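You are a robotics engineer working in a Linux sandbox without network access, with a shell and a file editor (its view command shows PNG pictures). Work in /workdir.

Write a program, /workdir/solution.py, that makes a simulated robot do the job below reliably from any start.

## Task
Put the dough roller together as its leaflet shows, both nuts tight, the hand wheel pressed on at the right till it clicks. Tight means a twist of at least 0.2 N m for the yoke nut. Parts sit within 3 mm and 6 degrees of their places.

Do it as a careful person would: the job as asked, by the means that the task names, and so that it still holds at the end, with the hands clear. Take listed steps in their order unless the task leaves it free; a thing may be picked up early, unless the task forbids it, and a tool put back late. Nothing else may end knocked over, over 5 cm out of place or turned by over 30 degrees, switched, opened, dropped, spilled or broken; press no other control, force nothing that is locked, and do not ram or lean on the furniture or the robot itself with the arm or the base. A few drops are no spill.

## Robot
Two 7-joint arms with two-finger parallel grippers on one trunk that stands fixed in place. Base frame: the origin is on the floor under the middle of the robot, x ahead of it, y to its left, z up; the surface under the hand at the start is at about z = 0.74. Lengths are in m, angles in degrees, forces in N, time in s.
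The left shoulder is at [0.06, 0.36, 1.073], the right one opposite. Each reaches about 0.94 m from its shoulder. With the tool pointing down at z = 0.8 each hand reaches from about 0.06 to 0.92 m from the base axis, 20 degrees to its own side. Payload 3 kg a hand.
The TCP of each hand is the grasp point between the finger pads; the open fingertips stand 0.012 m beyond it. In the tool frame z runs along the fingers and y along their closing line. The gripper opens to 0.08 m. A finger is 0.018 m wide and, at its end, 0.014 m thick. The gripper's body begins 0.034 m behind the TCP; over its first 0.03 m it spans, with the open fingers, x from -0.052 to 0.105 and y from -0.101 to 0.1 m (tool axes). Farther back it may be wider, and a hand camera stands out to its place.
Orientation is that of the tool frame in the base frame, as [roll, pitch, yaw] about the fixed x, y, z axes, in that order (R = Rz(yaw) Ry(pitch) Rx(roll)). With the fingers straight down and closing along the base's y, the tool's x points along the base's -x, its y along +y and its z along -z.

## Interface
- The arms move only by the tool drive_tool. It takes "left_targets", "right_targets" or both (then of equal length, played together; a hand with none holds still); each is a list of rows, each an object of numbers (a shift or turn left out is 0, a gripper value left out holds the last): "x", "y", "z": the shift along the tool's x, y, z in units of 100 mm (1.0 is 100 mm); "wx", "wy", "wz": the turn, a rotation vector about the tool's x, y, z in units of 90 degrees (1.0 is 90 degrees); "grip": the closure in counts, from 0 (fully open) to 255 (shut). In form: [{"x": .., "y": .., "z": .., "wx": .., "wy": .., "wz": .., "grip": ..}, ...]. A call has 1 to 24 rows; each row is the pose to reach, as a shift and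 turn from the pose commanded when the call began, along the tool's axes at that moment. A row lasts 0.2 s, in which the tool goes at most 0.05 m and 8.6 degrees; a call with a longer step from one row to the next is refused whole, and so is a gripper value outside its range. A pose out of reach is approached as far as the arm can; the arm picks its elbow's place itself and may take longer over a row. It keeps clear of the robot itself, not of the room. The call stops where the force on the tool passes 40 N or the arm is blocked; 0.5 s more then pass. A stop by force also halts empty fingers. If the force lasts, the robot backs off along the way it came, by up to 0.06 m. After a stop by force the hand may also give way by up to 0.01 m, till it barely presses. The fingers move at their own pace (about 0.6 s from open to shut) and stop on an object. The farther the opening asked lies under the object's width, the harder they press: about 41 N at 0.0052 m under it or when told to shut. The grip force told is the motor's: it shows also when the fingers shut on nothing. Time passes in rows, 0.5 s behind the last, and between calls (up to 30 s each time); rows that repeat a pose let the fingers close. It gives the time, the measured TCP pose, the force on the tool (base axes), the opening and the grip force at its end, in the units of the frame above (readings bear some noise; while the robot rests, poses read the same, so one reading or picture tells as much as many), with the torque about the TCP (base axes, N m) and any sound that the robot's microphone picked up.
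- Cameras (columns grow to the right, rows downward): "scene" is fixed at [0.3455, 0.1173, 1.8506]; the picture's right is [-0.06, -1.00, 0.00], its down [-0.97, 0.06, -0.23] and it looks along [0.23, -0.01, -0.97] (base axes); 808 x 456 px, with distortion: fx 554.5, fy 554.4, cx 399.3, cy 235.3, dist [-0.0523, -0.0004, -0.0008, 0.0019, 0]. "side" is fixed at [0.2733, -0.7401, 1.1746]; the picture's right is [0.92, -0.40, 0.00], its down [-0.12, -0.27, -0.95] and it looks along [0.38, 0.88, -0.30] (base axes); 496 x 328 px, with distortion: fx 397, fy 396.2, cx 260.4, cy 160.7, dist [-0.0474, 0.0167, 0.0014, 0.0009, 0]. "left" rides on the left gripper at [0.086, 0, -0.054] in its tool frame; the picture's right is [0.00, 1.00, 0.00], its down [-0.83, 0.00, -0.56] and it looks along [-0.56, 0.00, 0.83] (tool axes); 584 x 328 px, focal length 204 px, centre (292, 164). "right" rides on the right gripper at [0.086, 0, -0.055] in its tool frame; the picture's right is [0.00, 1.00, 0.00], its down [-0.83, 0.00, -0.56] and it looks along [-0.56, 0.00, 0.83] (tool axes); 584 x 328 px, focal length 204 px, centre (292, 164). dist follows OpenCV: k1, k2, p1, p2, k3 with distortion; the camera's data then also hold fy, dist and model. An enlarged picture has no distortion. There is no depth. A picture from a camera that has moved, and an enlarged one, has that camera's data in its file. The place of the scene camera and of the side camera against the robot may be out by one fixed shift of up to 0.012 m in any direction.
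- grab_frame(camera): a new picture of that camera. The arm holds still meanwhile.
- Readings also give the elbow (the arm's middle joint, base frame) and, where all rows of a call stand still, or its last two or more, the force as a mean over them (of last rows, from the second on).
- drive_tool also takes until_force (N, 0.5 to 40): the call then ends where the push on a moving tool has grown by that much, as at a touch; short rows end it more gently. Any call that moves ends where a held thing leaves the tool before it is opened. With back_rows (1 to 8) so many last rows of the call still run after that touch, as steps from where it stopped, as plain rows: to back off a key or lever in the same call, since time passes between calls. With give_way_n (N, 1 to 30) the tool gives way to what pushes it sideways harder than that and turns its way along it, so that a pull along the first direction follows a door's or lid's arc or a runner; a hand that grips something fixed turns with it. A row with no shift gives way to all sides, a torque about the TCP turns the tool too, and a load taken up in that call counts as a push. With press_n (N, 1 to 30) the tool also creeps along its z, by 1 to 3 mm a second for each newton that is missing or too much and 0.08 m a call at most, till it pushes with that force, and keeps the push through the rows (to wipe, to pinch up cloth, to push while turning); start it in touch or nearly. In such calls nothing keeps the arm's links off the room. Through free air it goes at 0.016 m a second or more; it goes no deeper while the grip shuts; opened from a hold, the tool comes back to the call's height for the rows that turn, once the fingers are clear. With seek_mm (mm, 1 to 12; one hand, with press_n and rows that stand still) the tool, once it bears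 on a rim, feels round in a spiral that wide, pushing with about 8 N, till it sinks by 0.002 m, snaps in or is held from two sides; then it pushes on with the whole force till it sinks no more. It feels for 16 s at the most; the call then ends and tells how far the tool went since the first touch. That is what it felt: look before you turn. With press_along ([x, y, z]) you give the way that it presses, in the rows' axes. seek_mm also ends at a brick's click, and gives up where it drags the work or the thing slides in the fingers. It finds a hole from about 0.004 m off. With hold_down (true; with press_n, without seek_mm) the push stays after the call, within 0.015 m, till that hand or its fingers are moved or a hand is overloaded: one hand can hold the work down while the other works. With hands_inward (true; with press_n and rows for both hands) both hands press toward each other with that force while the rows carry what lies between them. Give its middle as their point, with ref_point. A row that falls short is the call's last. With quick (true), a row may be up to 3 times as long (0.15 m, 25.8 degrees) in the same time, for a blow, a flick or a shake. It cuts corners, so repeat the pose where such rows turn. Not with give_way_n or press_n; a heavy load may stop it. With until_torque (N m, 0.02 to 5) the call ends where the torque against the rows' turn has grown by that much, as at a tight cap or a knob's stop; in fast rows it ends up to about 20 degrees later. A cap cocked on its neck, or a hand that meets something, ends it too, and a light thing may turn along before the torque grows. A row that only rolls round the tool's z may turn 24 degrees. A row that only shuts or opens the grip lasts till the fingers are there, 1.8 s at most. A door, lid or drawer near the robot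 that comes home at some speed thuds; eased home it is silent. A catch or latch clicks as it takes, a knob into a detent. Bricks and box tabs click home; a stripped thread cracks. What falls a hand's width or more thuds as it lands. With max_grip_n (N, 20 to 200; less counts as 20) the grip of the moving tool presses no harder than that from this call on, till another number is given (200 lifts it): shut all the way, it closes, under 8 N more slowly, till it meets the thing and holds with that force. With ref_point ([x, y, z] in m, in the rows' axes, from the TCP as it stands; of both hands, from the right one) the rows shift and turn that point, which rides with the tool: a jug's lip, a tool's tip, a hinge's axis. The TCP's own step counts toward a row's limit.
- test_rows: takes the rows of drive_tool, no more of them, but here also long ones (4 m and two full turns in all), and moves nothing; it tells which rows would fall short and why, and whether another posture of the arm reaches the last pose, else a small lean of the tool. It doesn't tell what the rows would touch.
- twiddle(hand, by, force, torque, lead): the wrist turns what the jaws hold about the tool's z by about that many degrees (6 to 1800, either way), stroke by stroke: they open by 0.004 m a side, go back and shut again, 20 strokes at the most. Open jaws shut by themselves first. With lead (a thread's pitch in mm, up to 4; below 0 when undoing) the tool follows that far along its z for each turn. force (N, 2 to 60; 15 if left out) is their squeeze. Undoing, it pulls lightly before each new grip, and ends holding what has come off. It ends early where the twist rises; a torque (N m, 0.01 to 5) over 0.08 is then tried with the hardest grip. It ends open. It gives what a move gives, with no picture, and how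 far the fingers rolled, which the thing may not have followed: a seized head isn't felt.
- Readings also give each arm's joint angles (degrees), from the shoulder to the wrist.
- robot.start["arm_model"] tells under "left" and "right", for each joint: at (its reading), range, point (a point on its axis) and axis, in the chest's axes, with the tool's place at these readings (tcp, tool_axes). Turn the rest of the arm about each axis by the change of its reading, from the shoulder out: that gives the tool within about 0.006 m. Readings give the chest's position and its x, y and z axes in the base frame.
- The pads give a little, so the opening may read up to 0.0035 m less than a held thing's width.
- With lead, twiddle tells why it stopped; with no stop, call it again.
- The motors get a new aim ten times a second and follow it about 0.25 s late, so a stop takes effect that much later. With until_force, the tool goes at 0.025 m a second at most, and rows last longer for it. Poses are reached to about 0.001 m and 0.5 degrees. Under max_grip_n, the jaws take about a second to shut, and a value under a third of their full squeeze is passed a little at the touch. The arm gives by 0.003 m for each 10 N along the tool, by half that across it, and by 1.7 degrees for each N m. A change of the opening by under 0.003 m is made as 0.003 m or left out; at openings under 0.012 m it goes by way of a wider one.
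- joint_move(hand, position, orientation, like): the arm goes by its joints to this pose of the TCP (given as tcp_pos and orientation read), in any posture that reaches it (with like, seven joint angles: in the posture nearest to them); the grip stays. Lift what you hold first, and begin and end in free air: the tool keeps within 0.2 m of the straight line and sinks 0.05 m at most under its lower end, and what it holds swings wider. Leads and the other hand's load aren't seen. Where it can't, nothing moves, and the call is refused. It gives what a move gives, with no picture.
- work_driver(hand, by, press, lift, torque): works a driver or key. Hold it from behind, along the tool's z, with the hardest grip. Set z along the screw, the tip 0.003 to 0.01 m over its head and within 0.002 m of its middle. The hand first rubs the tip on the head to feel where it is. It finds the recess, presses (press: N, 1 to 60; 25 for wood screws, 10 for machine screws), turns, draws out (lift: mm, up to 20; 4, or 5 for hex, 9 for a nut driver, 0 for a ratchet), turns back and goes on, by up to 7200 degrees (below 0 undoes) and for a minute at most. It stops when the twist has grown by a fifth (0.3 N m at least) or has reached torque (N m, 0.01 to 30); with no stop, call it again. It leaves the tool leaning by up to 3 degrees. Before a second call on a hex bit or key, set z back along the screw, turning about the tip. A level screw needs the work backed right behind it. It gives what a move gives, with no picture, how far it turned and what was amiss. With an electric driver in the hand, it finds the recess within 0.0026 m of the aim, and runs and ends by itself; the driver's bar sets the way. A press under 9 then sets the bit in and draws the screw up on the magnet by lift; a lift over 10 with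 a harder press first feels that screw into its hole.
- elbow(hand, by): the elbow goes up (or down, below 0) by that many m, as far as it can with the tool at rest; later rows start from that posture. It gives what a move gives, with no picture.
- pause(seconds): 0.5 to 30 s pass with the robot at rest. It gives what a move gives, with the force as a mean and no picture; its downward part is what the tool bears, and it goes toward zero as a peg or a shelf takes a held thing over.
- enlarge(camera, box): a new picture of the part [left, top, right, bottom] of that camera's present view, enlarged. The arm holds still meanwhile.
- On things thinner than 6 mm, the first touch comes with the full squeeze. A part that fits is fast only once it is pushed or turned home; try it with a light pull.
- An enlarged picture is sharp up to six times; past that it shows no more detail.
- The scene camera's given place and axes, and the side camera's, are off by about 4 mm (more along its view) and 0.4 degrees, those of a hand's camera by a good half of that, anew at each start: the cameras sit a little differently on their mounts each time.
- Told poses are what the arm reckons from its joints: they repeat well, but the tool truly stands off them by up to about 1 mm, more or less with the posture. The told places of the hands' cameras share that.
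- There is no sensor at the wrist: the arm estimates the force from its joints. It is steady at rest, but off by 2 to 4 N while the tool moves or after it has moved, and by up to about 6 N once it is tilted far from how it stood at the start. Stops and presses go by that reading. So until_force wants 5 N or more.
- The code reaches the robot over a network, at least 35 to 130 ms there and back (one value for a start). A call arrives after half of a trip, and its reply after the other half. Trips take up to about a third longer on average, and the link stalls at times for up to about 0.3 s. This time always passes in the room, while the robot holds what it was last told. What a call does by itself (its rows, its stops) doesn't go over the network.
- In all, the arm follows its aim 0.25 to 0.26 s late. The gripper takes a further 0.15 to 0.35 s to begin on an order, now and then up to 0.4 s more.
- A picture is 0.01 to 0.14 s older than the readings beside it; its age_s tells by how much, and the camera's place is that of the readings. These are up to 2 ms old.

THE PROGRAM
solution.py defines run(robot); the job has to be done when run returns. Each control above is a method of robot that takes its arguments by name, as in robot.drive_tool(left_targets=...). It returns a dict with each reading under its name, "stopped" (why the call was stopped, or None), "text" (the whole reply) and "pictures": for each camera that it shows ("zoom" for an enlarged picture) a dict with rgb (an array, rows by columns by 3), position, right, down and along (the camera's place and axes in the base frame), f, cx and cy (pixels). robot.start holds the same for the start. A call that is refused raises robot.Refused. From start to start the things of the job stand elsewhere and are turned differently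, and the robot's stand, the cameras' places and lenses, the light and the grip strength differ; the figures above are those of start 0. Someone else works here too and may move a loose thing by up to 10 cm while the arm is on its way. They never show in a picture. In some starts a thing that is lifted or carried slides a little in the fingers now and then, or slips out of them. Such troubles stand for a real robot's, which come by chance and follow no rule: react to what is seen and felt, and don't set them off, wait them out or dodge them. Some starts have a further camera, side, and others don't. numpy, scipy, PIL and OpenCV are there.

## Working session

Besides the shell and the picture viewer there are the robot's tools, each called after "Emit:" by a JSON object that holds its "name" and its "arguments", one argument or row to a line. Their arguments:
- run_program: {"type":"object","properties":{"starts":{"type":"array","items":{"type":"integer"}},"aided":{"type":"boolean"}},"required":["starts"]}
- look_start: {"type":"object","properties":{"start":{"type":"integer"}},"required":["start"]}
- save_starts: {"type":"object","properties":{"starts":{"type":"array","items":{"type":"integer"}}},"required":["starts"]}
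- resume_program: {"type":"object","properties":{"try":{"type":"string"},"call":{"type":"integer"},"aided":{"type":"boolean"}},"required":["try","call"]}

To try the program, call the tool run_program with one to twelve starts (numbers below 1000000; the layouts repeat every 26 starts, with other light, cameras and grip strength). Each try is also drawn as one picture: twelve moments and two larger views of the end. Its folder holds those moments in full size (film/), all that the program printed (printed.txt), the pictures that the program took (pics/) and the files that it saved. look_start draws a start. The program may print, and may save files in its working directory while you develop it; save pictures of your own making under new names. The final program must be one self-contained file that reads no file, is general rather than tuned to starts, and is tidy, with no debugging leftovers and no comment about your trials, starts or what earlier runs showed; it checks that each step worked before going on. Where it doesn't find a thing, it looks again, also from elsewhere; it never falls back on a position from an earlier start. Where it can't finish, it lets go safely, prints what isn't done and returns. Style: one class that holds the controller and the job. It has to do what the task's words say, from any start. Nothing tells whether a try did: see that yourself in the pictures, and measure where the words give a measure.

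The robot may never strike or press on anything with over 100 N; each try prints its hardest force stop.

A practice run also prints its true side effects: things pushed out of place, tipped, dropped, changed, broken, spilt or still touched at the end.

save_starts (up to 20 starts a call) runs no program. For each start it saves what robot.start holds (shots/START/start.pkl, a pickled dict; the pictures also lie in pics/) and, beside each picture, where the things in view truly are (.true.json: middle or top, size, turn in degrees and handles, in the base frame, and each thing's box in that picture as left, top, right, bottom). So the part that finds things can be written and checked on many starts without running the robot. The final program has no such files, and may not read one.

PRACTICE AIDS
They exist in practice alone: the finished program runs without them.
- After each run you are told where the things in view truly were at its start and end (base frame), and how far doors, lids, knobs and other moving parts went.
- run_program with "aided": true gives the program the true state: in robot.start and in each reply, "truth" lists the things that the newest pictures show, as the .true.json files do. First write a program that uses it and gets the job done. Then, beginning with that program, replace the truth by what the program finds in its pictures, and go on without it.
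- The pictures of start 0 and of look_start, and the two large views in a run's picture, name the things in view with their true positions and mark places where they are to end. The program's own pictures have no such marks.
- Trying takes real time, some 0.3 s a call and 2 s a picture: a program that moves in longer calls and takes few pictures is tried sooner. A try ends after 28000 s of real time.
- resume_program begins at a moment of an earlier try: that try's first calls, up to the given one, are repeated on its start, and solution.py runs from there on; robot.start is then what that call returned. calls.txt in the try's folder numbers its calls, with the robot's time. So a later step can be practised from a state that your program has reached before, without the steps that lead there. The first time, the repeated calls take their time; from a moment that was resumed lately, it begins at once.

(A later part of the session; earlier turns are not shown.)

```bash
cd /workdir; sed -n 1,330p solution.py
```

```text
"""Assemble the dough roller as its leaflet shows.

Every part has an edge model that is fitted to the cameras' pictures. Grasps and routes are planned
against a height map of what stands on the table; a part that lies badly is first laid down anew.
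Each part is measured in the hand, fed into its guides by feel, and looked at once it is let go.

Lengths are in mm, angles in degrees and forces in N; poses are 4 x 4 matrices.
"""
from contextlib import suppress
from heapq import heappop, heappush
from itertools import chain, combinations, islice, product, takewhile
from types import SimpleNamespace as Record

import cv2
import numpy as np
from scipy import fft
from scipy.linalg import block_diag, eigvalsh
from scipy.ndimage import gaussian_filter, maximum_filter1d
from scipy.optimize import least_squares
from scipy.spatial import KDTree
from scipy.spatial.transform import Rotation

# ---------------------------------------------------------------------------------------- poses

X, Y, Z = AXES = np.eye(3)
SAME = np.eye(4)
inv = np.linalg.inv
norm = np.linalg.norm


def pose(place=(0, 0, 0), axes=AXES):
    result = np.eye(4)
    result[:3, :3], result[:3, 3] = axes, place
    return result


def shift(x=0.0, y=0.0, z=0.0):
    return pose((x, y, z))


def turn(axis, angle):
    return pose(axes=cv2.Rodrigues(np.radians(angle) * np.asarray(axis, float))[0])


def motion(step):
    """The pose for a shift (first three values) and a rotation vector (last three)."""
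    return pose(step[:3], turn(step[3:], 1.0)[:3, :3])


def step_of(move):
    """The shift and rotation vector of a pose."""
    return np.r_[move[:3, 3], Rotation.from_matrix(move[:3, :3]).as_rotvec(degrees=True)]


def gap(first, second):
    """Distance and angle between two poses."""
    step = step_of(inv(first) @ second)
    return norm(step[:3]), norm(step[3:])


def apply(where, points):
    return np.asarray(points, float) @ where[:3, :3].T + where[:3, 3]


def unit(vectors):
    return vectors / (np.sqrt(dot(vectors, vectors))[..., None] + 1e-9)


def dot(first, second):
    return np.einsum("...i,...i", first, second)


def excess(value, limit):
    """By how much a value is over a limit, if at all."""
    return np.maximum(value - limit, 0)


def heading(vector):
    return np.degrees(np.arctan2(vector[1], vector[0]))


def wrap(angle):
    return (angle + 180) % 360 - 180


DOWN = turn(Y, 180)


# --------------------------------------------------------------------------------------- shapes
# A shape has edges (rows of point and direction), boxes (two corners) and rods (start, axis,
# radius, length). Boxes and rods hide edges and stand in the hand's way.

def line(start, end, spacing=1.5):
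    """A straight edge."""
    start, end = np.array(start, float), np.array(end, float)
    length = norm(end - start)
    count = max(2, round(length / spacing))
    along = 0.7 + (length - 1.4) * (np.arange(count) + 0.5) / count
    direction = (end - start) / length
    return np.c_[start + along[:, None] * direction, np.tile(direction, (count, 1))]


def arc(centre, axis, radius, first=0, last=360, spacing=1.5):
    """A round edge about the axis with this number."""
    count = max(6, round(np.radians(last - first) * radius / spacing))
    angle = np.radians(first + (np.arange(count) + 0.5) / count * (last - first))[:, None]
    u, v = AXES[(axis + 1) % 3], AXES[(axis + 2) % 3]
    return np.c_[centre + radius * (np.cos(angle) * u + np.sin(angle) * v),
                 np.cos(angle) * v - np.sin(angle) * u]


def corners(box):
    return np.array(list(product(*zip(*box))), float)


def outline(box, spacing=1.5):
    points = corners(box)
    return np.vstack([line(points[i], points[i | bit], spacing)
                      for i in range(8) for bit in (1, 2, 4) if not i & bit])


def shape(edges=(), boxes=(), rods=(), outlined=None):
    """The first `outlined` rods (all if None) also show their silhouettes."""
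    boxes = np.sort(np.array(boxes, float).reshape(-1, 2, 3), axis=1)
    rods = [(np.array(start, float), *rest) for start, *rest in rods]
    ends = [corners(box) for box in boxes]
    for start, axis, radius, length in rods:
        across = radius * (1 - AXES[axis])
        ends.append(np.array([start - across, start + across + length * AXES[axis]]))
    ends = np.vstack(ends)
    bounds = np.array([ends.min(0), ends.max(0)])
    return Record(edges=np.vstack([np.empty((0, 6)), *edges]), boxes=boxes, rods=rods,
                  outlined=rods[:outlined], bounds=bounds, radius=norm(ends, axis=1).max())


SIGNS = list(product((-1, 1), repeat=2))
# The kit's dimensions; _Z is a height over the frame's underside, _H a part's own height.
SLOT_X, SLOT_Z = 75.0, 44.7
PIN_Y, PILLAR_Z, PIN_Z, STUD_Z = 19.2, 110.6, 122.0, 132.0
POST_X, POST_Y, POST_Z, POST_PIN_Z = 52.0, 48.0, 77.7, 89.0
BEARING_H, SPACER_H, YOKE_H, NUT_H, CHUTE_H = 22.0, 36.6, 12.0, 14.0, 14.0
STUB_START, STUB_END, HUB_X, RIM_X = 90.0, 108.0, -11.8, 7.5
BOARD_SIZE = np.array([760.0, 340.0, 12.0])
BASE_CORNER = np.array([94.6, 74.4, 14.0])


def frame_shape():
    """Origin under the base; the studs are at the back (+y) and the wheel goes to the right (+x)."""
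    boxes = [[(*-BASE_CORNER[:2], 1.5), BASE_CORNER]]
    edges, rods = [outline(boxes[0], 4)], []
    for i, j in SIGNS:
        pillar = [(i * 69, j * 12.5, 14), (i * 81, j * 26, PILLAR_Z)]
        post = [(i * 46.2, j * 32.2, 14), (i * 57.7, j * 63.7, POST_Z)]
        boxes += [pillar, post, [(i * 69, 0, 14), (i * 81, j * 12.5, SLOT_Z)]]
        upright = outline(pillar, 2.5)
        edges += [upright[(abs(upright[:, 1]) > 13) | (upright[:, 2] > SLOT_Z)], outline(post, 2.5),
                  line((i * (SLOT_X + 6 * j), -12.5, SLOT_Z), (i * (SLOT_X + 6 * j), 12.5, SLOT_Z))]
        for foot, top in (((i * SLOT_X, j * PIN_Y, PILLAR_Z), STUD_Z if j > 0 else PIN_Z),
                          ((i * POST_X, j * POST_Y, POST_Z), POST_PIN_Z)):
            rods.append((foot, 2, 3.0, top - foot[2] - 1))
            edges.append(arc((*foot[:2], top), 2, 2.0))
    return shape(edges, boxes, rods)


def block_shape(height, grooved):
    """An H-shaped block that slides between two pillars, with grooves in the given end faces."""
    top, groove = height / 2, 6.2
    floor = -top + groove * (-1 in grooved)
    boxes, edges = [[(-6.9, -11.7, floor), (6.9, 11.7, top - groove)]], []
    for i, j in SIGNS:
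        boxes += [[(i * 6.9, j * groove, -top), (i * 11.85, j * 16.9, top)],
                  [(0, j * groove, -top), (i * 6.9, j * 11.7, top)],
                  [(i * 6.9, 0, floor), (i * 11.85, j * groove, top - groove)]]
        path = [(0, 11.7), (6.9, 11.7), (6.9, 16.9), (11.85, 16.9)]
        edges += [line((i * x, j * y, -top), (i * x, j * y, top)) for x, y in path[1:]]
        for end in (-1, 1):
            rim = path + ([(11.85, groove), (0, groove)] if end in grooved else [(11.85, 0)])
            points = [(i * x, j * y, end * top) for x, y in rim]
            edges += [line(a, b) for a, b in zip(points, points[1:])]
    for i, end in product((-1, 1), grooved):
        edges.append(arc((i * 11.85, 0, end * (top + 0.3)), 0, groove + 0.1, 95 + 90 * end, 265 + 90 * end))
    return shape(edges, boxes)


def roller_shape(stub):
    """Axis along x; the drive roller's stub for the wheel is at +x."""
    rods = [((-61, 0, 0), 0, 18.0, 122), ((-89.5, 0, 0), 0, 6.0, 28.5), ((61, 0, 0), 0, 6.0, 28.5)]
    edges = [arc((i * x, 0, 0), 0, radius) for i in (-1, 1) for x, radius in ((60.7, 18), (62, 16.7), (89.7, 5.7))]
    if stub:
        rods.append(((89.5, 0, 0), 0, 4.9, STUB_END - STUB_START))
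        edges.append(arc((STUB_END - 0.5, 0, 0), 0, 4.7))
    return shape(edges, rods=rods)


def yoke_shape():
    box = [(-9.7, -30, -YOKE_H / 2), (9.7, 30, YOKE_H / 2)]
    holes = [arc((0, j * PIN_Y, k * YOKE_H / 2), 2, 3.65, spacing=0.8) for j, k in SIGNS]
    return shape([outline(box), *holes], [box])


def nut_shape():
    """A knurled disc with a boss under it."""
    rings = ((7, 13.25, 1.2), (7, 4.1, 0.8), (6, 14.0, 2.0), (-2.1, 14.0, 2.0), (-3.1, 13.25, 1.2),
             (-3.1, 8.9, 1.2), (-7, 8.5, 1.2), (-7, 4.1, 0.8))
    rods = [((0, 0, -2.1), 2, 14.0, 8.1), ((0, 0, -7), 2, 8.6, 3.9), ((0, 0, -3.1), 2, 13.2, 10.1)]
    return shape([arc((0, 0, z), 2, radius, spacing=spacing) for z, radius, spacing in rings], rods=rods, outlined=2)


def chute_shape():
    """A thin plate between two blocks with holes."""
    low, plate = -CHUTE_H / 2, 2.8 - CHUTE_H / 2
    boxes, edges = [[(-45.1, -27.9, low), (45.1, 27.9, plate)]], []
    for i in (-1, 1):
        boxes.append([(i * 45.1, -27.9, low), (i * 59, 27.9, -low)])
        edges += [outline(boxes[-1], 2), line((i * 45.1, -27.9, plate), (i * 45.1, 27.9, plate), 2),
                  line((-45.1, i * 27.9, plate), (45.1, i * 27.9, plate), 2),
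                  *(arc((i * POST_X, 0, z), 2, 3.7, spacing=1.0) for z in (low, -low))]
    return shape(edges, boxes)


def wheel_shape():
    """Axis along x, the handle on the +x side at +y. A ring of short rods stands for the rim."""
    rods = [((HUB_X, 0, 0), 0, 12.0, RIM_X - HUB_X), ((13, 35, 0), 0, 5.5, 15), ((RIM_X, 35, 0), 0, 4.0, 23.5)]
    rods += [((-RIM_X, 36 * np.cos(a), 36 * np.sin(a)), 0, 3.6, 15) for a in np.radians(range(0, 360, 9))]
    edges = [arc((x, 0, 0), 0, radius) for x in (HUB_X, RIM_X) for radius in (12.0, 5.45)]
    edges += [arc((i * x, 0, 0), 0, radius, spacing=2.5)
              for i in (-1, 1) for x, radius in ((5.5, 40.0), (7.55, 38.0), (7.55, 32.0))]
    return shape([*edges, arc((31, 35, 0), 0, 4.0)], rods=rods, outlined=2)


def handle_shape():
    """Rings just inside the wheel's handle, with the hub and the rim that may hide them."""
    rings = [arc((x, 35, 0), 0, 4.3 if 13 < x < 28 else 3.1, spacing=3) for x in range(12, 31, 3)]
    return shape(rings, rods=[rod for rod in wheel_shape().rods if rod[0][0] < 0], outlined=0)


def board_shape():
    """Origin in the middle of the top; +y is the back. Chocks and a cradle hold rollers and wheel."""
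    top = [(*-BOARD_SIZE[:2] / 2, -BOARD_SIZE[2]), (*BOARD_SIZE[:2] / 2, 0)]
    chocks = [[(-275 + i * 44, y + j * 13, 0), (-275 + i * 57, y + j * 22, 8)] for y in (50, 120) for i, j in SIGNS]
    cradle = [[(336 + i * 8, 64, 0), (336 + i * 16, 138, 23)] for i in (-1, 1)]
    cradle += [[(320, 101 + j * 27, 0), (352, 101 + j * 37, 23)] for j in (-1, 1)]
    edges = outline(top, 10)
    return shape([edges[edges[:, 2] == 0]], [top, *chocks, *cradle])


def leaflet_shape(margin=0.0):
    """A leaning sheet with a printed grid, the origin in the middle of its foot; steps fill it out."""
    lines = [((-210, up), (210, up)) for up in (0, 93, 176, 260, 297)] + [((x, 0), (x, 297)) for x in (-210, -101, 210)]
    lines += [((0, 93), (0, 260)), ((101, 93), (101, 260)), ((50, 8), (50, 93))]
    sheet = shift(0, 6, 5) @ turn(X, 60)
    steps = [[(-210 - margin, 9.3 * k - 3, 0), (210 + margin, 200 + margin, 16.1 * k + 4)] for k in range(17)]
    return shape([line(*apply(sheet, np.c_[ends, (0, 0)]), 4) for ends in lines], steps)


def finger_shape(width):
    """Both fingers in the tool frame, at the given opening."""
    slices = ((9, 0, 14, -7, 12), (10, 8, 19, -13, -6), (10.5, 12, 23.5, -19, -13), (10.5, 12, 26.5, -34, -19))
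    return shape(boxes=[[(-x, j * (width / 2 + near), low), (x, j * (width / 2 + far), high)]
                        for j in (-1, 1) for x, near, far, low, high in slices])


def pad_shape(width):
    """The edges of the black finger pads that face the hand's camera."""
    paths = [((8.75, 9.5, -5.5), (8.75, 9.5, 7)), ((-8, 7.8, -6.5), (8, 7.8, -6.5)), ((8.75, 1, 9.3), (8.75, 9, 9.3)),
             ((8.75, 1, -5.7), (8.75, 9, -5.7)), ((-8.75, 1, -5.7), (-8.75, 8, -5.7))]
    return shape([line(*(path + Y * width / 2) * (1, j, 1), 0.4) for path in paths for j in (-1, 1)], HOUSING.boxes)


# The gripper's body, the block on its back, its camera with the bracket, and the wrist.
PALM = shape(boxes=[[(-21, -101, -60), (21, 101, -35)], [(-29, -101, -150), (29, 101, -60)],
                    [(-51, -22, -86), (-27, 22, -45)], [(-38, -22, -50), (-21, 22, -41)],
                    [(76, -13, -84), (101, 13, -49)], [(101, -13, -84), (111, 13, -57)],
                    [(28, -6, -104), (80, 6, -68)], [(-46, -46, -210), (46, 46, -105)]])
HOUSING = shape(boxes=PALM.boxes[:2])


def solids(body, where):
    """The corners of boxes that together fill a body."""
    boxes = list(body.boxes)
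    for start, axis, radius, length in body.rods:
        for angle in np.radians((15, 35, 55, 75)):
            half = radius * 1.06 * (np.cos(angle) * AXES[axis - 1] + np.sin(angle) * AXES[axis - 2])
            boxes.append([start - half, start + half + length * AXES[axis]])
    return apply(where, np.array(boxes)[:, list(product((0, 1), repeat=3)), (0, 1, 2)])


def hidden(body, points, eye):
    """Which points the body hides from the eye, all in the body's own frame."""
    rays = eye - points + 1e-9
    low = (body.boxes[:, 0, None] + 0.15 - points) / rays
    high = (body.boxes[:, 1, None] - 0.15 - points) / rays
    enter, leave = np.minimum(low, high).max(2), np.maximum(low, high).min(2)
    result = ((enter < leave) & (leave > 0) & (enter < 1)).any(0)
    for start, axis, radius, length in body.rods:
        offset, across = points - start, 1 - AXES[axis]
        a, b = rays ** 2 @ across, (offset * rays) @ across
        spread = b * b - a * (offset ** 2 @ across - (radius - 0.15) ** 2)
        root = np.sqrt(np.maximum(spread, 0))
        ends = (np.array([[0.15], [length - 0.15]]) - offset[:, axis]) / rays[:, axis]
        enter, leave = np.maximum((-b - root) / a, ends.min(0)), np.minimum((root - b) / a, ends.max(0))
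        result |= (enter < leave) & (leave > 0) & (enter < 1)
    return result


def touches(body, points, margin):
    """Whether any of the points, in the body's own frame, lies in it or this close to it."""
    points = points[((points > body.bounds[0] - margin) & (points < body.bounds[1] + margin)).all(1)]
    hits = [((points > low - margin) & (points < high + margin)).all(1) for low, high in body.boxes]
    for start, axis, radius, length in body.rods:
        offset = points - start
        hits.append((offset ** 2 @ (1 - AXES[axis]) < (radius + margin) ** 2)
                    & (abs(offset[:, axis] - length / 2) < length / 2 + margin))
    return np.any(hits)


def seen_edges(body, eye):
    """The edges and silhouettes that show from the eye, in the body's own frame."""
    edges = [body.edges]
    for start, axis, radius, length in body.outlined:
        toward = (eye - start) * (1 - AXES[axis])
        distance = max(norm(toward), radius)
        toward, ratio = toward / distance, radius / distance
        aside = np.cross(AXES[axis], toward) * np.sqrt(1 - ratio ** 2)
        for side in (-1, 1):
            foot = start + radius * (ratio * toward + side * aside)
            edges.append(line(foot, foot + length * AXES[axis], 1.5 + length / 100))
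    edges = np.vstack(edges)
    return edges[~hidden(body, edges[:, :3], eye)]
```

Emit:
{"name": "run_program", "arguments": {
  "starts": [108,109,110,111,112,113,114,115,116,117,118,119],
  "aided": false
}}

```text
start 108: the program ran to its end; ended at 1278 s after 820 calls; force stops 0; side effects: none; picture: runs/066_start108/film.png
truly, at the start (base frame, m): roller frame middle [0.687, -0.014, 0.818], turned -60.0 degrees; drive roller middle [0.92, 0.121, 0.772], turned -45.0 degrees; pressure roller middle [0.877, 0.177, 0.772], turned -45.0 degrees; bronze bearing middle [0.608, 0.141, 0.763], turned 97.0 degrees; blue spacer middle [0.894, 0.378, 0.752], turned 176.0 degrees; roller yoke middle [0.532, -0.238, 0.758], turned 115.0 degrees; dough chute middle [0.728, 0.261, 0.759], turned -135.0 degrees; bronze bearing middle [0.8, 0.333, 0.763], turned -163.0 degrees; blue spacer middle [0.779, 0.15, 0.77], turned -111.0 degrees; roller yoke middle [0.453, 0.056, 0.758], turned 108.0 degrees; dough chute middle [0.403, -0.064, 0.759], turned -135.0 degrees; yoke nut middle [0.522, -0.04, 0.759], turned -20.0 degrees; yoke nut middle [0.416, -0.134, 0.759], turned -109.0 degrees; hand wheel middle [0.473, -0.299, 0.792], turned 135.0 degrees; dough roller board middle [0.647, 0.018, 0.755], turned -135.0 degrees
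truly, at the end (base frame, m): roller frame middle [0.688, -0.015, 0.818], turned -60.0 degrees; drive roller middle [0.691, -0.021, 0.819], turned 30.0 degrees; pressure roller middle [0.688, -0.014, 0.855], turned 30.0 degrees; bronze bearing middle [0.725, -0.08, 0.808], turned 120.0 degrees; blue spacer middle [0.725, -0.079, 0.837], turned -60.0 degrees; roller yoke middle [0.725, -0.08, 0.869], turned -60.0 degrees; dough chute middle [0.646, -0.038, 0.837], turned 120.0 degrees; bronze bearing middle [0.65, 0.051, 0.808], turned -60.0 degrees; blue spacer middle [0.65, 0.051, 0.837], turned 120.0 degrees; roller yoke middle [0.65, 0.051, 0.869], turned 120.0 degrees; dough chute middle [0.729, 0.009, 0.837], turned -60.0 degrees; yoke nut middle [0.667, 0.06, 0.882], turned -33.0 degrees; yoke nut middle [0.742, -0.07, 0.882], turned 70.0 degrees; hand wheel middle [0.742, -0.11, 0.819], turned 30.0 degrees
The dough roller is put together.

start 109: the program ran to its end; ended at 1007 s after 655 calls; force stops 0; side effects: none; picture: runs/066_start109/film.png
truly, at the start (base frame, m): roller frame middle [0.475, 0.42, 0.818], turned -90.0 degrees; drive roller middle [0.565, 0.686, 0.772], turned 0.0 degrees; pressure roller middle [0.495, 0.695, 0.772], turned 0.0 degrees; bronze bearing middle [0.587, 0.535, 0.763], turned 109.0 degrees; blue spacer middle [0.282, 0.516, 0.77], turned -55.0 degrees; roller yoke middle [0.336, 0.452, 0.758], turned 164.0 degrees; dough chute middle [0.343, 0.661, 0.759], turned 99.0 degrees; bronze bearing middle [0.439, 0.69, 0.763], turned -88.0 degrees; blue spacer middle [0.351, 0.333, 0.77], turned 152.0 degrees; roller yoke middle [0.378, 0.05, 0.758], turned -142.0 degrees; dough chute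 middle [0.327, 0.171, 0.759], turned -102.0 degrees; yoke nut middle [0.44, 0.281, 0.759], turned -11.0 degrees; yoke nut middle [0.458, 0.188, 0.759], turned 59.0 degrees; hand wheel middle [0.546, 0.074, 0.792], turned 180.0 degrees; dough roller board middle [0.445, 0.42, 0.755], turned -90.0 degrees; green pea dish middle [0.752, 0.147, 1.389], turned -90.0 degrees
truly, at the end (base frame, m): roller frame middle [0.474, 0.421, 0.818], turned -89.0 degrees; drive roller middle [0.474, 0.413, 0.818], turned 1.0 degrees; pressure roller middle [0.473, 0.421, 0.855], turned 1.0 degrees; bronze bearing middle [0.475, 0.346, 0.808], turned 91.0 degrees; blue spacer middle [0.473, 0.497, 0.837], turned -89.0 degrees; roller yoke middle [0.475, 0.346, 0.869], turned -89.0 degrees; dough chute middle [0.522, 0.422, 0.837], turned 91.0 degrees; bronze bearing middle [0.472, 0.497, 0.808], turned -89.0 degrees; blue spacer middle [0.475, 0.346, 0.837], turned -89.0 degrees; roller yoke middle [0.472, 0.495, 0.869], turned -89.0 degrees; dough chute middle [0.425, 0.42, 0.837], turned -89.0 degrees; yoke nut middle [0.494, 0.346, 0.882], turned 27.0 degrees; yoke nut middle [0.492, 0.496, 0.882], turned 75.0 degrees; hand wheel middle [0.477, 0.311, 0.818], turned -179.0 degrees; dough roller board middle [0.445, 0.42, 0.755], turned -90.0 degrees
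The dough roller is put together.

start 110: the program ran to its end; ended at 1341 s after 909 calls; force stops 0; side effects: none; picture: runs/066_start110/film.png
truly, at the start (base frame, m): roller frame middle [0.413, 0.382, 0.818], turned 5.0 degrees; drive roller middle [0.562, 0.649, 0.772], turned 0.0 degrees; pressure roller middle [0.492, 0.658, 0.772], turned 1.0 degrees; bronze bearing middle [0.632, 0.685, 0.752], turned 10.0 degrees; blue spacer middle [0.325, 0.716, 0.77], turned -93.0 degrees; roller yoke middle [0.558, 0.13, 0.758], turned 22.0 degrees; dough chute middle [0.327, 0.612, 0.759], turned -90.0 degrees; bronze bearing middle [0.346, 0.52, 0.763], turned -123.0 degrees; blue spacer middle [0.276, 0.441, 0.77], turned 5.0 degrees; roller yoke middle [0.33, 0.237, 0.758], turned 25.0 degrees; dough chute middle [0.378, 0.042, 0.759], turned -49.0 degrees; yoke nut middle [0.441, 0.241, 0.759], turned 138.0 degrees; yoke nut middle [0.446, 0.174, 0.759], turned -110.0 degrees; hand wheel middle [0.545, 0.037, 0.792], turned -180.0 degrees; dough roller board middle [0.443, 0.383, 0.755], turned -90.0 degrees
truly, at the end (base frame, m): roller frame middle [0.415, 0.384, 0.818], turned 3.0 degrees; drive roller middle [0.425, 0.385, 0.818], turned 93.0 degrees; pressure roller middle [0.416, 0.383, 0.855], turned 93.0 degrees; bronze bearing middle [0.34, 0.38, 0.808], turned -177.0 degrees; blue spacer middle [0.49, 0.388, 0.837], turned -177.0 degrees; roller yoke middle [0.341, 0.379, 0.869], turned 3.0 degrees; dough chute middle [0.413, 0.431, 0.837], turned 3.0 degrees; bronze bearing middle [0.49, 0.388, 0.808], turned -177.0 degrees; blue spacer middle [0.341, 0.38, 0.837], turned -177.0 degrees; roller yoke middle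 [0.49, 0.388, 0.869], turned -177.0 degrees; dough chute middle [0.376, 0.033, 0.759], turned -56.0 degrees; yoke nut middle [0.489, 0.407, 0.882], turned -115.0 degrees; yoke nut middle [0.339, 0.399, 0.882], turned -126.0 degrees; hand wheel middle [0.545, 0.037, 0.792], turned -180.0 degrees; dough roller board middle [0.443, 0.383, 0.755], turned -90.0 degrees
Stopped: a chute could not be fitted. Not fitted: 1 x chute, 1 x hand wheel.

start 111: the program ran to its end; ended at 1081 s after 687 calls; force stops 0; side effects: none; picture: runs/066_start111/film.png
truly, at the start (base frame, m): roller frame middle [0.616, -0.103, 0.818], turned 38.0 degrees; drive roller middle [0.885, 0.085, 0.772], turned -45.0 degrees; pressure roller middle [0.842, 0.141, 0.772], turned -44.0 degrees; bronze bearing middle [0.622, 0.145, 0.763], turned 125.0 degrees; blue spacer middle [0.52, 0.02, 0.77], turned -35.0 degrees; roller yoke middle [0.394, -0.113, 0.758], turned -154.0 degrees; dough chute middle [0.693, 0.226, 0.759], turned -135.0 degrees; bronze bearing middle [0.859, 0.288, 0.759], turned -89.0 degrees; blue spacer middle [0.419, -0.004, 0.77], turned -138.0 degrees; roller yoke middle [0.524, -0.299, 0.758], turned -55.0 degrees; dough chute middle [0.337, -0.228, 0.759], turned 10.0 degrees; yoke nut middle [0.444, -0.079, 0.759], turned -144.0 degrees; yoke nut middle [0.469, -0.195, 0.759], turned 75.0 degrees; hand wheel middle [0.438, -0.334, 0.792], turned 135.0 degrees; roast peanut dish middle [0.702, -0.362, 1.389], turned -135.0 degrees; dough roller board middle [0.612, -0.018, 0.755], turned -135.0 degrees
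truly, at the end (base frame, m): roller frame middle [0.614, -0.099, 0.818], turned 38.0 degrees; drive roller middle [0.619, -0.094, 0.818], turned -52.0 degrees; pressure roller middle [0.612, -0.099, 0.855], turned 128.0 degrees; bronze bearing middle [0.554, -0.146, 0.808], turned 38.0 degrees; blue spacer middle [0.672, -0.053, 0.837], turned 38.0 degrees; roller yoke middle [0.672, -0.054, 0.869], turned -142.0 degrees; dough chute middle [0.584, -0.061, 0.837], turned -142.0 degrees; bronze bearing middle [0.672, -0.053, 0.808], turned -142.0 degrees; blue spacer middle [0.554, -0.146, 0.837], turned -142.0 degrees; roller yoke middle [0.555, -0.146, 0.869], turned -142.0 degrees; dough chute middle [0.642, -0.137, 0.837], turned -142.0 degrees; yoke nut middle [0.543, -0.13, 0.882], turned -99.0 degrees; yoke nut middle [0.661, -0.038, 0.882], turned 102.0 degrees; hand wheel middle [0.699, -0.031, 0.818], turned -52.0 degrees; roast peanut dish middle [0.702, -0.362, 1.389], turned -135.0 degrees
The dough roller is put together.

start 112: the program ran to its end; ended at 1046 s after 719 calls; force stops 0; side effects: none; picture: runs/066_start112/film.png
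truly, at the start (base frame, m): roller frame middle [0.506, 0.404, 0.818], turned -177.0 degrees; drive roller middle [0.565, 0.636, 0.772], turned 0.0 degrees; pressure roller middle [0.495, 0.645, 0.772], turned 0.0 degrees; bronze bearing middle [0.403, 0.518, 0.763], turned 154.0 degrees; blue spacer middle [0.315, 0.491, 0.77], turned 72.0 degrees; roller yoke middle [0.551, 0.125, 0.758], turned -33.0 degrees; dough chute middle [0.319, 0.634, 0.759], turned 125.0 degrees; bronze bearing middle [0.481, 0.52, 0.763], turned -12.0 degrees; blue spacer middle [0.319, 0.414, 0.77], turned 29.0 degrees; roller yoke middle [0.355, 0.324, 0.758], turned -81.0 degrees; dough chute middle [0.363, 0.071, 0.759], turned -72.0 degrees; yoke nut middle [0.386, 0.279, 0.759], turned -28.0 degrees; yoke nut middle [0.471, 0.153, 0.759], turned 11.0 degrees; hand wheel middle [0.546, 0.024, 0.792], turned 180.0 degrees; dough roller board middle [0.445, 0.37, 0.755], turned -90.0 degrees; lid finial middle [0.74, 0.517, 1.386], turned -90.0 degrees
truly, at the end (base frame, m): roller frame middle [0.507, 0.403, 0.818], turned -176.0 degrees; drive roller middle [0.499, 0.403, 0.818], turned -86.0 degrees; pressure roller middle [0.507, 0.403, 0.855], turned 94.0 degrees; bronze bearing middle [0.432, 0.398, 0.808], turned -176.0 degrees; blue spacer middle [0.582, 0.408, 0.837], turned -176.0 degrees; roller yoke middle [0.581, 0.408, 0.869], turned -176.0 degrees; dough chute middle [0.504, 0.451, 0.837], turned -176.0 degrees; bronze bearing middle [0.582, 0.408, 0.808], turned 4.0 degrees; blue spacer middle [0.432, 0.398, 0.837], turned 4.0 degrees; roller yoke middle [0.432, 0.398, 0.869], turned -176.0 degrees; dough chute middle [0.509, 0.355, 0.837], turned -176.0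 degrees; yoke nut middle [0.433, 0.379, 0.882], turned -141.0 degrees; yoke nut middle [0.583, 0.388, 0.882], turned 178.0 degrees; hand wheel middle [0.397, 0.396, 0.818], turned 94.0 degrees; dough roller board middle [0.445, 0.37, 0.755], turned -90.0 degrees
The dough roller is put together.

start 113: the program ran to its end; ended at 1180 s after 725 calls; force stops 0; side effects: none; picture: runs/066_start113/film.png
truly, at the start (base frame, m): roller frame middle [0.668, -0.004, 0.818], turned -135.0 degrees; drive roller middle [0.92, 0.121, 0.772], turned -45.0 degrees; pressure roller middle [0.877, 0.177, 0.772], turned -45.0 degrees; bronze bearing middle [0.851, 0.384, 0.752], turned -43.0 degrees; blue spacer middle [0.595, 0.187, 0.77], turned 128.0 degrees; roller yoke middle [0.428, -0.23, 0.758], turned 145.0 degrees; dough chute middle [0.764, 0.316, 0.759], turned -121.0 degrees; bronze bearing middle [0.726, 0.203, 0.763], turned 134.0 degrees; blue spacer middle [0.747, 0.097, 0.77], turned 60.0 degrees; roller yoke middle [0.482, 0.052, 0.758], turned 114.0 degrees; dough chute middle [0.349, -0.178, 0.759], turned -174.0 degrees; yoke nut middle [0.541, -0.062, 0.759], turned -69.0 degrees; yoke nut middle [0.453, -0.131, 0.759], turned -7.0 degrees; hand wheel middle [0.473, -0.299, 0.792], turned 135.0 degrees; new year tray board middle [0.924, -0.292, 1.366], turned -135.0 degrees; lid finial middle [0.96, -0.087, 1.386], turned -135.0 degrees
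truly, at the end (base frame, m): roller frame middle [0.666, -0.003, 0.818], turned -136.0 degrees; drive roller middle [0.661, -0.008, 0.818], turned 135.0 degrees; pressure roller middle [0.666, -0.002, 0.855], turned -46.0 degrees; bronze bearing middle [0.612, -0.055, 0.808], turned 45.0 degrees; blue spacer middle [0.72, 0.05, 0.837], turned -136.0 degrees; roller yoke middle [0.72, 0.049, 0.869], turned -136.0 degrees; dough chute middle [0.699, -0.038, 0.837], turned -136.0 degrees; bronze bearing middle [0.72, 0.05, 0.808], turned -136.0 degrees; blue spacer middle [0.612, -0.055, 0.837], turned -135.0 degrees; roller yoke middle [0.612, -0.054, 0.869], turned 44.0 degrees; dough chute middle [0.633, 0.031, 0.837], turned -136.0 degrees; yoke nut middle [0.733, 0.036, 0.882], turned -158.0 degrees; yoke nut middle [0.625, -0.069, 0.882], turned 27.0 degrees; hand wheel middle [0.588, -0.08, 0.818], turned 135.0 degrees
The dough roller is put together.

start 114: the program ran to its end; ended at 1289 s after 839 calls; force stops 0; side effects: none; picture: runs/066_start114/film.png
truly, at the start (base frame, m): roller frame middle [0.668, -0.004, 0.818], turned -135.0 degrees; drive roller middle [0.92, 0.121, 0.772], turned -45.0 degrees; pressure roller middle [0.877, 0.177, 0.772], turned -45.0 degrees; bronze bearing middle [0.655, 0.201, 0.763], turned -126.0 degrees; blue spacer middle [0.857, 0.329, 0.77], turned -91.0 degrees; roller yoke middle [0.611, -0.202, 0.758], turned -134.0 degrees; dough chute middle [0.554, 0.088, 0.759], turned -123.0 degrees; bronze bearing middle [0.786, 0.078, 0.763], turned 166.0 degrees; blue spacer middle [0.638, 0.15, 0.77], turned 148.0 degrees; roller yoke middle [0.526, -0.219, 0.758], turned 144.0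 degrees; dough chute middle [0.371, -0.096, 0.759], turned 78.0 degrees; yoke nut middle [0.504, -0.067, 0.759], turned 162.0 degrees; yoke nut middle [0.453, -0.182, 0.759], turned 87.0 degrees; hand wheel middle [0.473, -0.299, 0.792], turned 135.0 degrees; roast peanut dish middle [0.737, -0.326, 1.389], turned -135.0 degrees; dough roller leaflet middle [0.88, -0.2, 0.873], turned -132.0 degrees
truly, at the end (base frame, m): roller frame middle [0.671, -0.004, 0.818], turned -138.0 degrees; drive roller middle [0.665, -0.009, 0.818], turned 132.0 degrees; pressure roller middle [0.67, -0.005, 0.855], turned -48.0 degrees; bronze bearing middle [0.615, -0.054, 0.808], turned 42.0 degrees; blue spacer middle [0.615, -0.054, 0.837], turned -138.0 degrees; roller yoke middle [0.615, -0.054, 0.869], turned -138.0 degrees; dough chute middle [0.64, 0.032, 0.837], turned -139.0 degrees; bronze bearing middle [0.727, 0.046, 0.808], turned -138.0 degrees; blue spacer middle [0.727, 0.046, 0.837], turned -138.0 degrees; roller yoke middle [0.726, 0.045, 0.869], turned -139.0 degrees; dough chute middle [0.703, -0.04, 0.837], turned 42.0 degrees; yoke nut middle [0.628, -0.069, 0.882], turned 151.0 degrees; yoke nut middle [0.74, 0.031, 0.882], turned 115.0 degrees; hand wheel middle [0.589, -0.078, 0.818], turned 132.0 degrees
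The dough roller is put together.

start 115: the program ran to its end; ended at 1143 s after 745 calls; force stops 0; side effects: none; picture: runs/066_start115/film.png
truly, at the start (base frame, m): roller frame middle [0.675, 0.07, 0.818], turned -90.0 degrees; drive roller middle [0.765, 0.336, 0.772], turned 0.0 degrees; pressure roller middle [0.695, 0.345, 0.772], turned 0.0 degrees; bronze bearing middle [0.826, 0.396, 0.759], turned 120.0 degrees; blue spacer middle [0.546, 0.228, 0.77], turned 95.0 degrees; roller yoke middle [0.511, -0.005, 0.758], turned -123.0 degrees; dough chute middle [0.509, 0.131, 0.759], turned -130.0 degrees; bronze bearing middle [0.618, 0.479, 0.752], turned 103.0 degrees; blue spacer middle [0.479, 0.265, 0.77], turned 150.0 degrees; roller yoke middle [0.679, -0.21, 0.758], turned 172.0 degrees; dough chute middle [0.561, -0.287, 0.759], turned -40.0 degrees; yoke nut middle [0.606, -0.099, 0.759], turned 131.0 degrees; yoke nut middle [0.585, -0.2, 0.759], turned 93.0 degrees; hand wheel middle [0.746, -0.276, 0.792], turned 180.0 degrees; lid finial middle [0.94, 0.217, 1.386], turned -90.0 degrees; dough roller board middle [0.645, 0.07, 0.755], turned -90.0 degrees
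truly, at the end (base frame, m): roller frame middle [0.675, 0.073, 0.818], turned -89.0 degrees; drive roller middle [0.675, 0.065, 0.819], turned 1.0 degrees; pressure roller middle [0.675, 0.073, 0.855], turned 2.0 degrees; bronze bearing middle [0.677, -0.002, 0.808], turned 92.0 degrees; blue spacer middle [0.673, 0.148, 0.837], turned 91.0 degrees; roller yoke middle [0.673, 0.148, 0.869], turned -88.0 degrees; dough chute middle [0.627, 0.072, 0.837], turned 91.0 degrees; bronze bearing middle [0.673, 0.148, 0.808], turned -89.0 degrees; blue spacer middle [0.677, -0.003, 0.837], turned -88.0 degrees; roller yoke middle [0.676, -0.003, 0.869], turned -88.0 degrees; dough chute middle [0.723, 0.074, 0.837], turned -89.0 degrees; yoke nut middle [0.696, -0.002, 0.882], turned 111.0 degrees; yoke nut middle [0.692, 0.148, 0.882], turned -7.0 degrees; hand wheel middle [0.677, -0.037, 0.819], turned -179.0 degrees
The dough roller is put together.

start 116: the program ran to its end; ended at 1003 s after 678 calls; force stops 0; side effects: none; picture: runs/066_start116/film.png
truly, at the start (base frame, m): roller frame middle [0.525, 0.42, 0.818], turned -90.0 degrees; drive roller middle [0.615, 0.686, 0.772], turned 0.0 degrees; pressure roller middle [0.545, 0.695, 0.772], turned 0.0 degrees; bronze bearing middle [0.675, 0.677, 0.759], turned 53.0 degrees; blue spacer middle [0.467, 0.76, 0.77], turned -70.0 degrees; roller yoke middle [0.339, 0.154, 0.758], turned 85.0 degrees; dough chute middle [0.378, 0.587, 0.759], turned -79.0 degrees; bronze bearing middle [0.404, 0.695, 0.763], turned 20.0 degrees; blue spacer middle [0.696, 0.728, 0.757], turned 92.0 degrees; roller yoke middle [0.512, 0.082, 0.758], turned 147.0 degrees; dough chute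 middle [0.371, 0.401, 0.759], turned -46.0 degrees; yoke nut middle [0.525, 0.243, 0.759], turned 104.0 degrees; yoke nut middle [0.518, 0.188, 0.759], turned 85.0 degrees; hand wheel middle [0.596, 0.074, 0.792], turned 180.0 degrees; dough roller board middle [0.495, 0.42, 0.755], turned -90.0 degrees; dough roller leaflet middle [0.801, 0.399, 0.873], turned -92.0 degrees
truly, at the end (base frame, m): roller frame middle [0.524, 0.42, 0.818], turned -90.0 degrees; drive roller middle [0.524, 0.413, 0.818], turned 0.0 degrees; pressure roller middle [0.524, 0.42, 0.855], turned 0.0 degrees; bronze bearing middle [0.524, 0.346, 0.808], turned 90.0 degrees; blue spacer middle [0.524, 0.496, 0.837], turned -90.0 degrees; roller yoke middle [0.524, 0.495, 0.869], turned -90.0 degrees; dough chute middle [0.572, 0.421, 0.837], turned -90.0 degrees; bronze bearing middle [0.524, 0.496, 0.808], turned -90.0 degrees; blue spacer middle [0.524, 0.345, 0.837], turned -90.0 degrees; roller yoke middle [0.524, 0.346, 0.869], turned 90.0 degrees; dough chute middle [0.476, 0.42, 0.837], turned -90.0 degrees; yoke nut middle [0.543, 0.495, 0.882], turned 4.0 degrees; yoke nut middle [0.543, 0.345, 0.882], turned -97.0 degrees; hand wheel middle [0.525, 0.311, 0.818], turned 0.0 degrees
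The dough roller is put together.

start 117: the program ran to its end; ended at 970 s after 669 calls; force stops 0; side effects: none; picture: runs/066_start117/film.png
truly, at the start (base frame, m): roller frame middle [0.463, 0.396, 0.818], turned -60.0 degrees; drive roller middle [0.565, 0.636, 0.772], turned 0.0 degrees; pressure roller middle [0.495, 0.645, 0.772], turned 0.0 degrees; bronze bearing middle [0.371, 0.707, 0.763], turned 95.0 degrees; blue spacer middle [0.312, 0.359, 0.77], turned -49.0 degrees; roller yoke middle [0.59, 0.173, 0.758], turned 7.0 degrees; dough chute middle [0.3, 0.609, 0.759], turned 59.0 degrees; bronze bearing middle [0.287, 0.435, 0.763], turned 65.0 degrees; blue spacer middle [0.434, 0.738, 0.77], turned -133.0 degrees; roller yoke middle [0.376, 0.021, 0.758], turned -120.0 degrees; dough chute middle [0.332, 0.2, 0.759], turned -142.0 degrees; yoke nut middle [0.449, 0.155, 0.759], turned 176.0 degrees; yoke nut middle [0.392, 0.091, 0.759], turned 61.0 degrees; hand wheel middle [0.546, 0.024, 0.792], turned 180.0 degrees; dough roller board middle [0.445, 0.37, 0.755], turned -90.0 degrees
truly, at the end (base frame, m): roller frame middle [0.464, 0.397, 0.818], turned -60.0 degrees; drive roller middle [0.467, 0.391, 0.818], turned 30.0 degrees; pressure roller middle [0.464, 0.397, 0.855], turned -151.0 degrees; bronze bearing middle [0.426, 0.463, 0.808], turned 120.0 degrees; blue spacer middle [0.427, 0.463, 0.837], turned -60.0 degrees; roller yoke middle [0.427, 0.462, 0.869], turned -61.0 degrees; dough chute middle [0.422, 0.373, 0.837], turned 119.0 degrees; bronze bearing middle [0.501, 0.332, 0.808], turned 119.0 degrees; blue spacer middle [0.501, 0.331, 0.837], turned 120.0 degrees; roller yoke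 middle [0.5, 0.332, 0.869], turned -61.0 degrees; dough chute middle [0.506, 0.421, 0.837], turned -61.0 degrees; yoke nut middle [0.517, 0.341, 0.882], turned 91.0 degrees; yoke nut middle [0.443, 0.472, 0.882], turned 128.0 degrees; hand wheel middle [0.518, 0.302, 0.818], turned 30.0 degrees; dough roller board middle [0.445, 0.37, 0.755], turned -90.0 degrees
The dough roller is put together.

start 118: the program ran to its end; ended at 1081 s after 693 calls; force stops 0; side effects: none; picture: runs/066_start118/film.png
truly, at the start (base frame, m): roller frame middle [0.389, 0.381, 0.818], turned 154.0 degrees; drive roller middle [0.565, 0.636, 0.772], turned 0.0 degrees; pressure roller middle [0.495, 0.645, 0.772], turned 0.0 degrees; bronze bearing middle [0.37, 0.734, 0.763], turned -67.0 degrees; blue spacer middle [0.442, 0.796, 0.752], turned -13.0 degrees; roller yoke middle [0.427, 0.048, 0.758], turned -104.0 degrees; dough chute middle [0.307, 0.603, 0.759], turned -104.0 degrees; bronze bearing middle [0.572, 0.487, 0.763], turned -41.0 degrees; blue spacer middle [0.55, 0.304, 0.77], turned 136.0 degrees; roller yoke middle [0.508, 0.112, 0.758], turned 148.0 degrees; dough chute middle [0.502, 0.205, 0.759], turned 162.0 degrees; yoke nut middle [0.4, 0.225, 0.759], turned -69.0 degrees; yoke nut middle [0.407, 0.141, 0.759], turned 113.0 degrees; hand wheel middle [0.546, 0.024, 0.792], turned 180.0 degrees; lid finial middle [0.74, 0.517, 1.386], turned -90.0 degrees; dough roller board middle [0.445, 0.37, 0.755], turned -90.0 degrees
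truly, at the end (base frame, m): roller frame middle [0.388, 0.381, 0.818], turned 154.0 degrees; drive roller middle [0.382, 0.385, 0.818], turned -116.0 degrees; pressure roller middle [0.389, 0.381, 0.855], turned -116.0 degrees; bronze bearing middle [0.456, 0.348, 0.808], turned -26.0 degrees; blue spacer middle [0.322, 0.414, 0.837], turned -26.0 degrees; roller yoke middle [0.321, 0.414, 0.869], turned -26.0 degrees; dough chute middle [0.367, 0.338, 0.837], turned 154.0 degrees; bronze bearing middle [0.321, 0.414, 0.808], turned -26.0 degrees; blue spacer middle [0.456, 0.348, 0.837], turned 154.0 degrees; roller yoke middle [0.456, 0.349, 0.869], turned 154.0 degrees; dough chute middle [0.41, 0.424, 0.837], turned 154.0 degrees; yoke nut middle [0.313, 0.397, 0.882], turned -8.0 degrees; yoke nut middle [0.448, 0.331, 0.882], turned -164.0 degrees; hand wheel middle [0.29, 0.429, 0.818], turned -116.0 degrees; dough roller board middle [0.445, 0.37, 0.755], turned -90.0 degrees
The dough roller is put together.

start 119: the program ran to its end; ended at 1015 s after 658 calls; force stops 0; side effects: none; picture: runs/066_start119/film.png
truly, at the start (base frame, m): roller frame middle [0.6, -0.004, 0.818], turned -38.0 degrees; drive roller middle [0.885, 0.085, 0.772], turned -45.0 degrees; pressure roller middle [0.842, 0.141, 0.772], turned -45.0 degrees; bronze bearing middle [0.749, 0.119, 0.763], turned -139.0 degrees; blue spacer middle [0.594, 0.191, 0.77], turned -163.0 degrees; roller yoke middle [0.431, -0.014, 0.758], turned -117.0 degrees; dough chute middle [0.745, 0.262, 0.759], turned 28.0 degrees; bronze bearing middle [0.658, 0.119, 0.763], turned -163.0 degrees; blue spacer middle [0.525, 0.122, 0.77], turned 140.0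 degrees; roller yoke middle [0.387, -0.086, 0.758], turned -103.0 degrees; dough chute middle [0.327, -0.13, 0.759], turned 138.0 degrees; yoke nut middle [0.523, -0.11, 0.759], turned 66.0 degrees; yoke nut middle [0.428, -0.187, 0.759], turned -135.0 degrees; hand wheel middle [0.438, -0.334, 0.792], turned 135.0 degrees; peanut roll dish middle [0.569, -0.495, 1.389], turned -135.0 degrees; new year tray board middle [0.889, -0.328, 1.366], turned -135.0 degrees
truly, at the end (base frame, m): roller frame middle [0.6, -0.004, 0.818], turned -39.0 degrees; drive roller middle [0.607, -0.008, 0.819], turned 52.0 degrees; pressure roller middle [0.601, -0.004, 0.855], turned 52.0 degrees; bronze bearing middle [0.541, 0.043, 0.808], turned 141.0 degrees; blue spacer middle [0.541, 0.043, 0.837], turned 141.0 degrees; roller yoke middle [0.659, -0.051, 0.869], turned -39.0 degrees; dough chute middle [0.57, -0.041, 0.837], turned -39.0 degrees; bronze bearing middle [0.659, -0.051, 0.808], turned -38.0 degrees; blue spacer middle [0.659, -0.051, 0.837], turned 142.0 degrees; roller yoke middle [0.542, 0.043, 0.869], turned -38.0 degrees; dough chute middle [0.63, 0.034, 0.837], turned -38.0 degrees; yoke nut middle [0.554, 0.058, 0.882], turned 15.0 degrees; yoke nut middle [0.671, -0.036, 0.882], turned 175.0 degrees; hand wheel middle [0.687, -0.072, 0.819], turned 52.0 degrees; peanut roll dish middle [0.569, -0.495, 1.389], turned -135.0 degrees
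The dough roller is put together.
```

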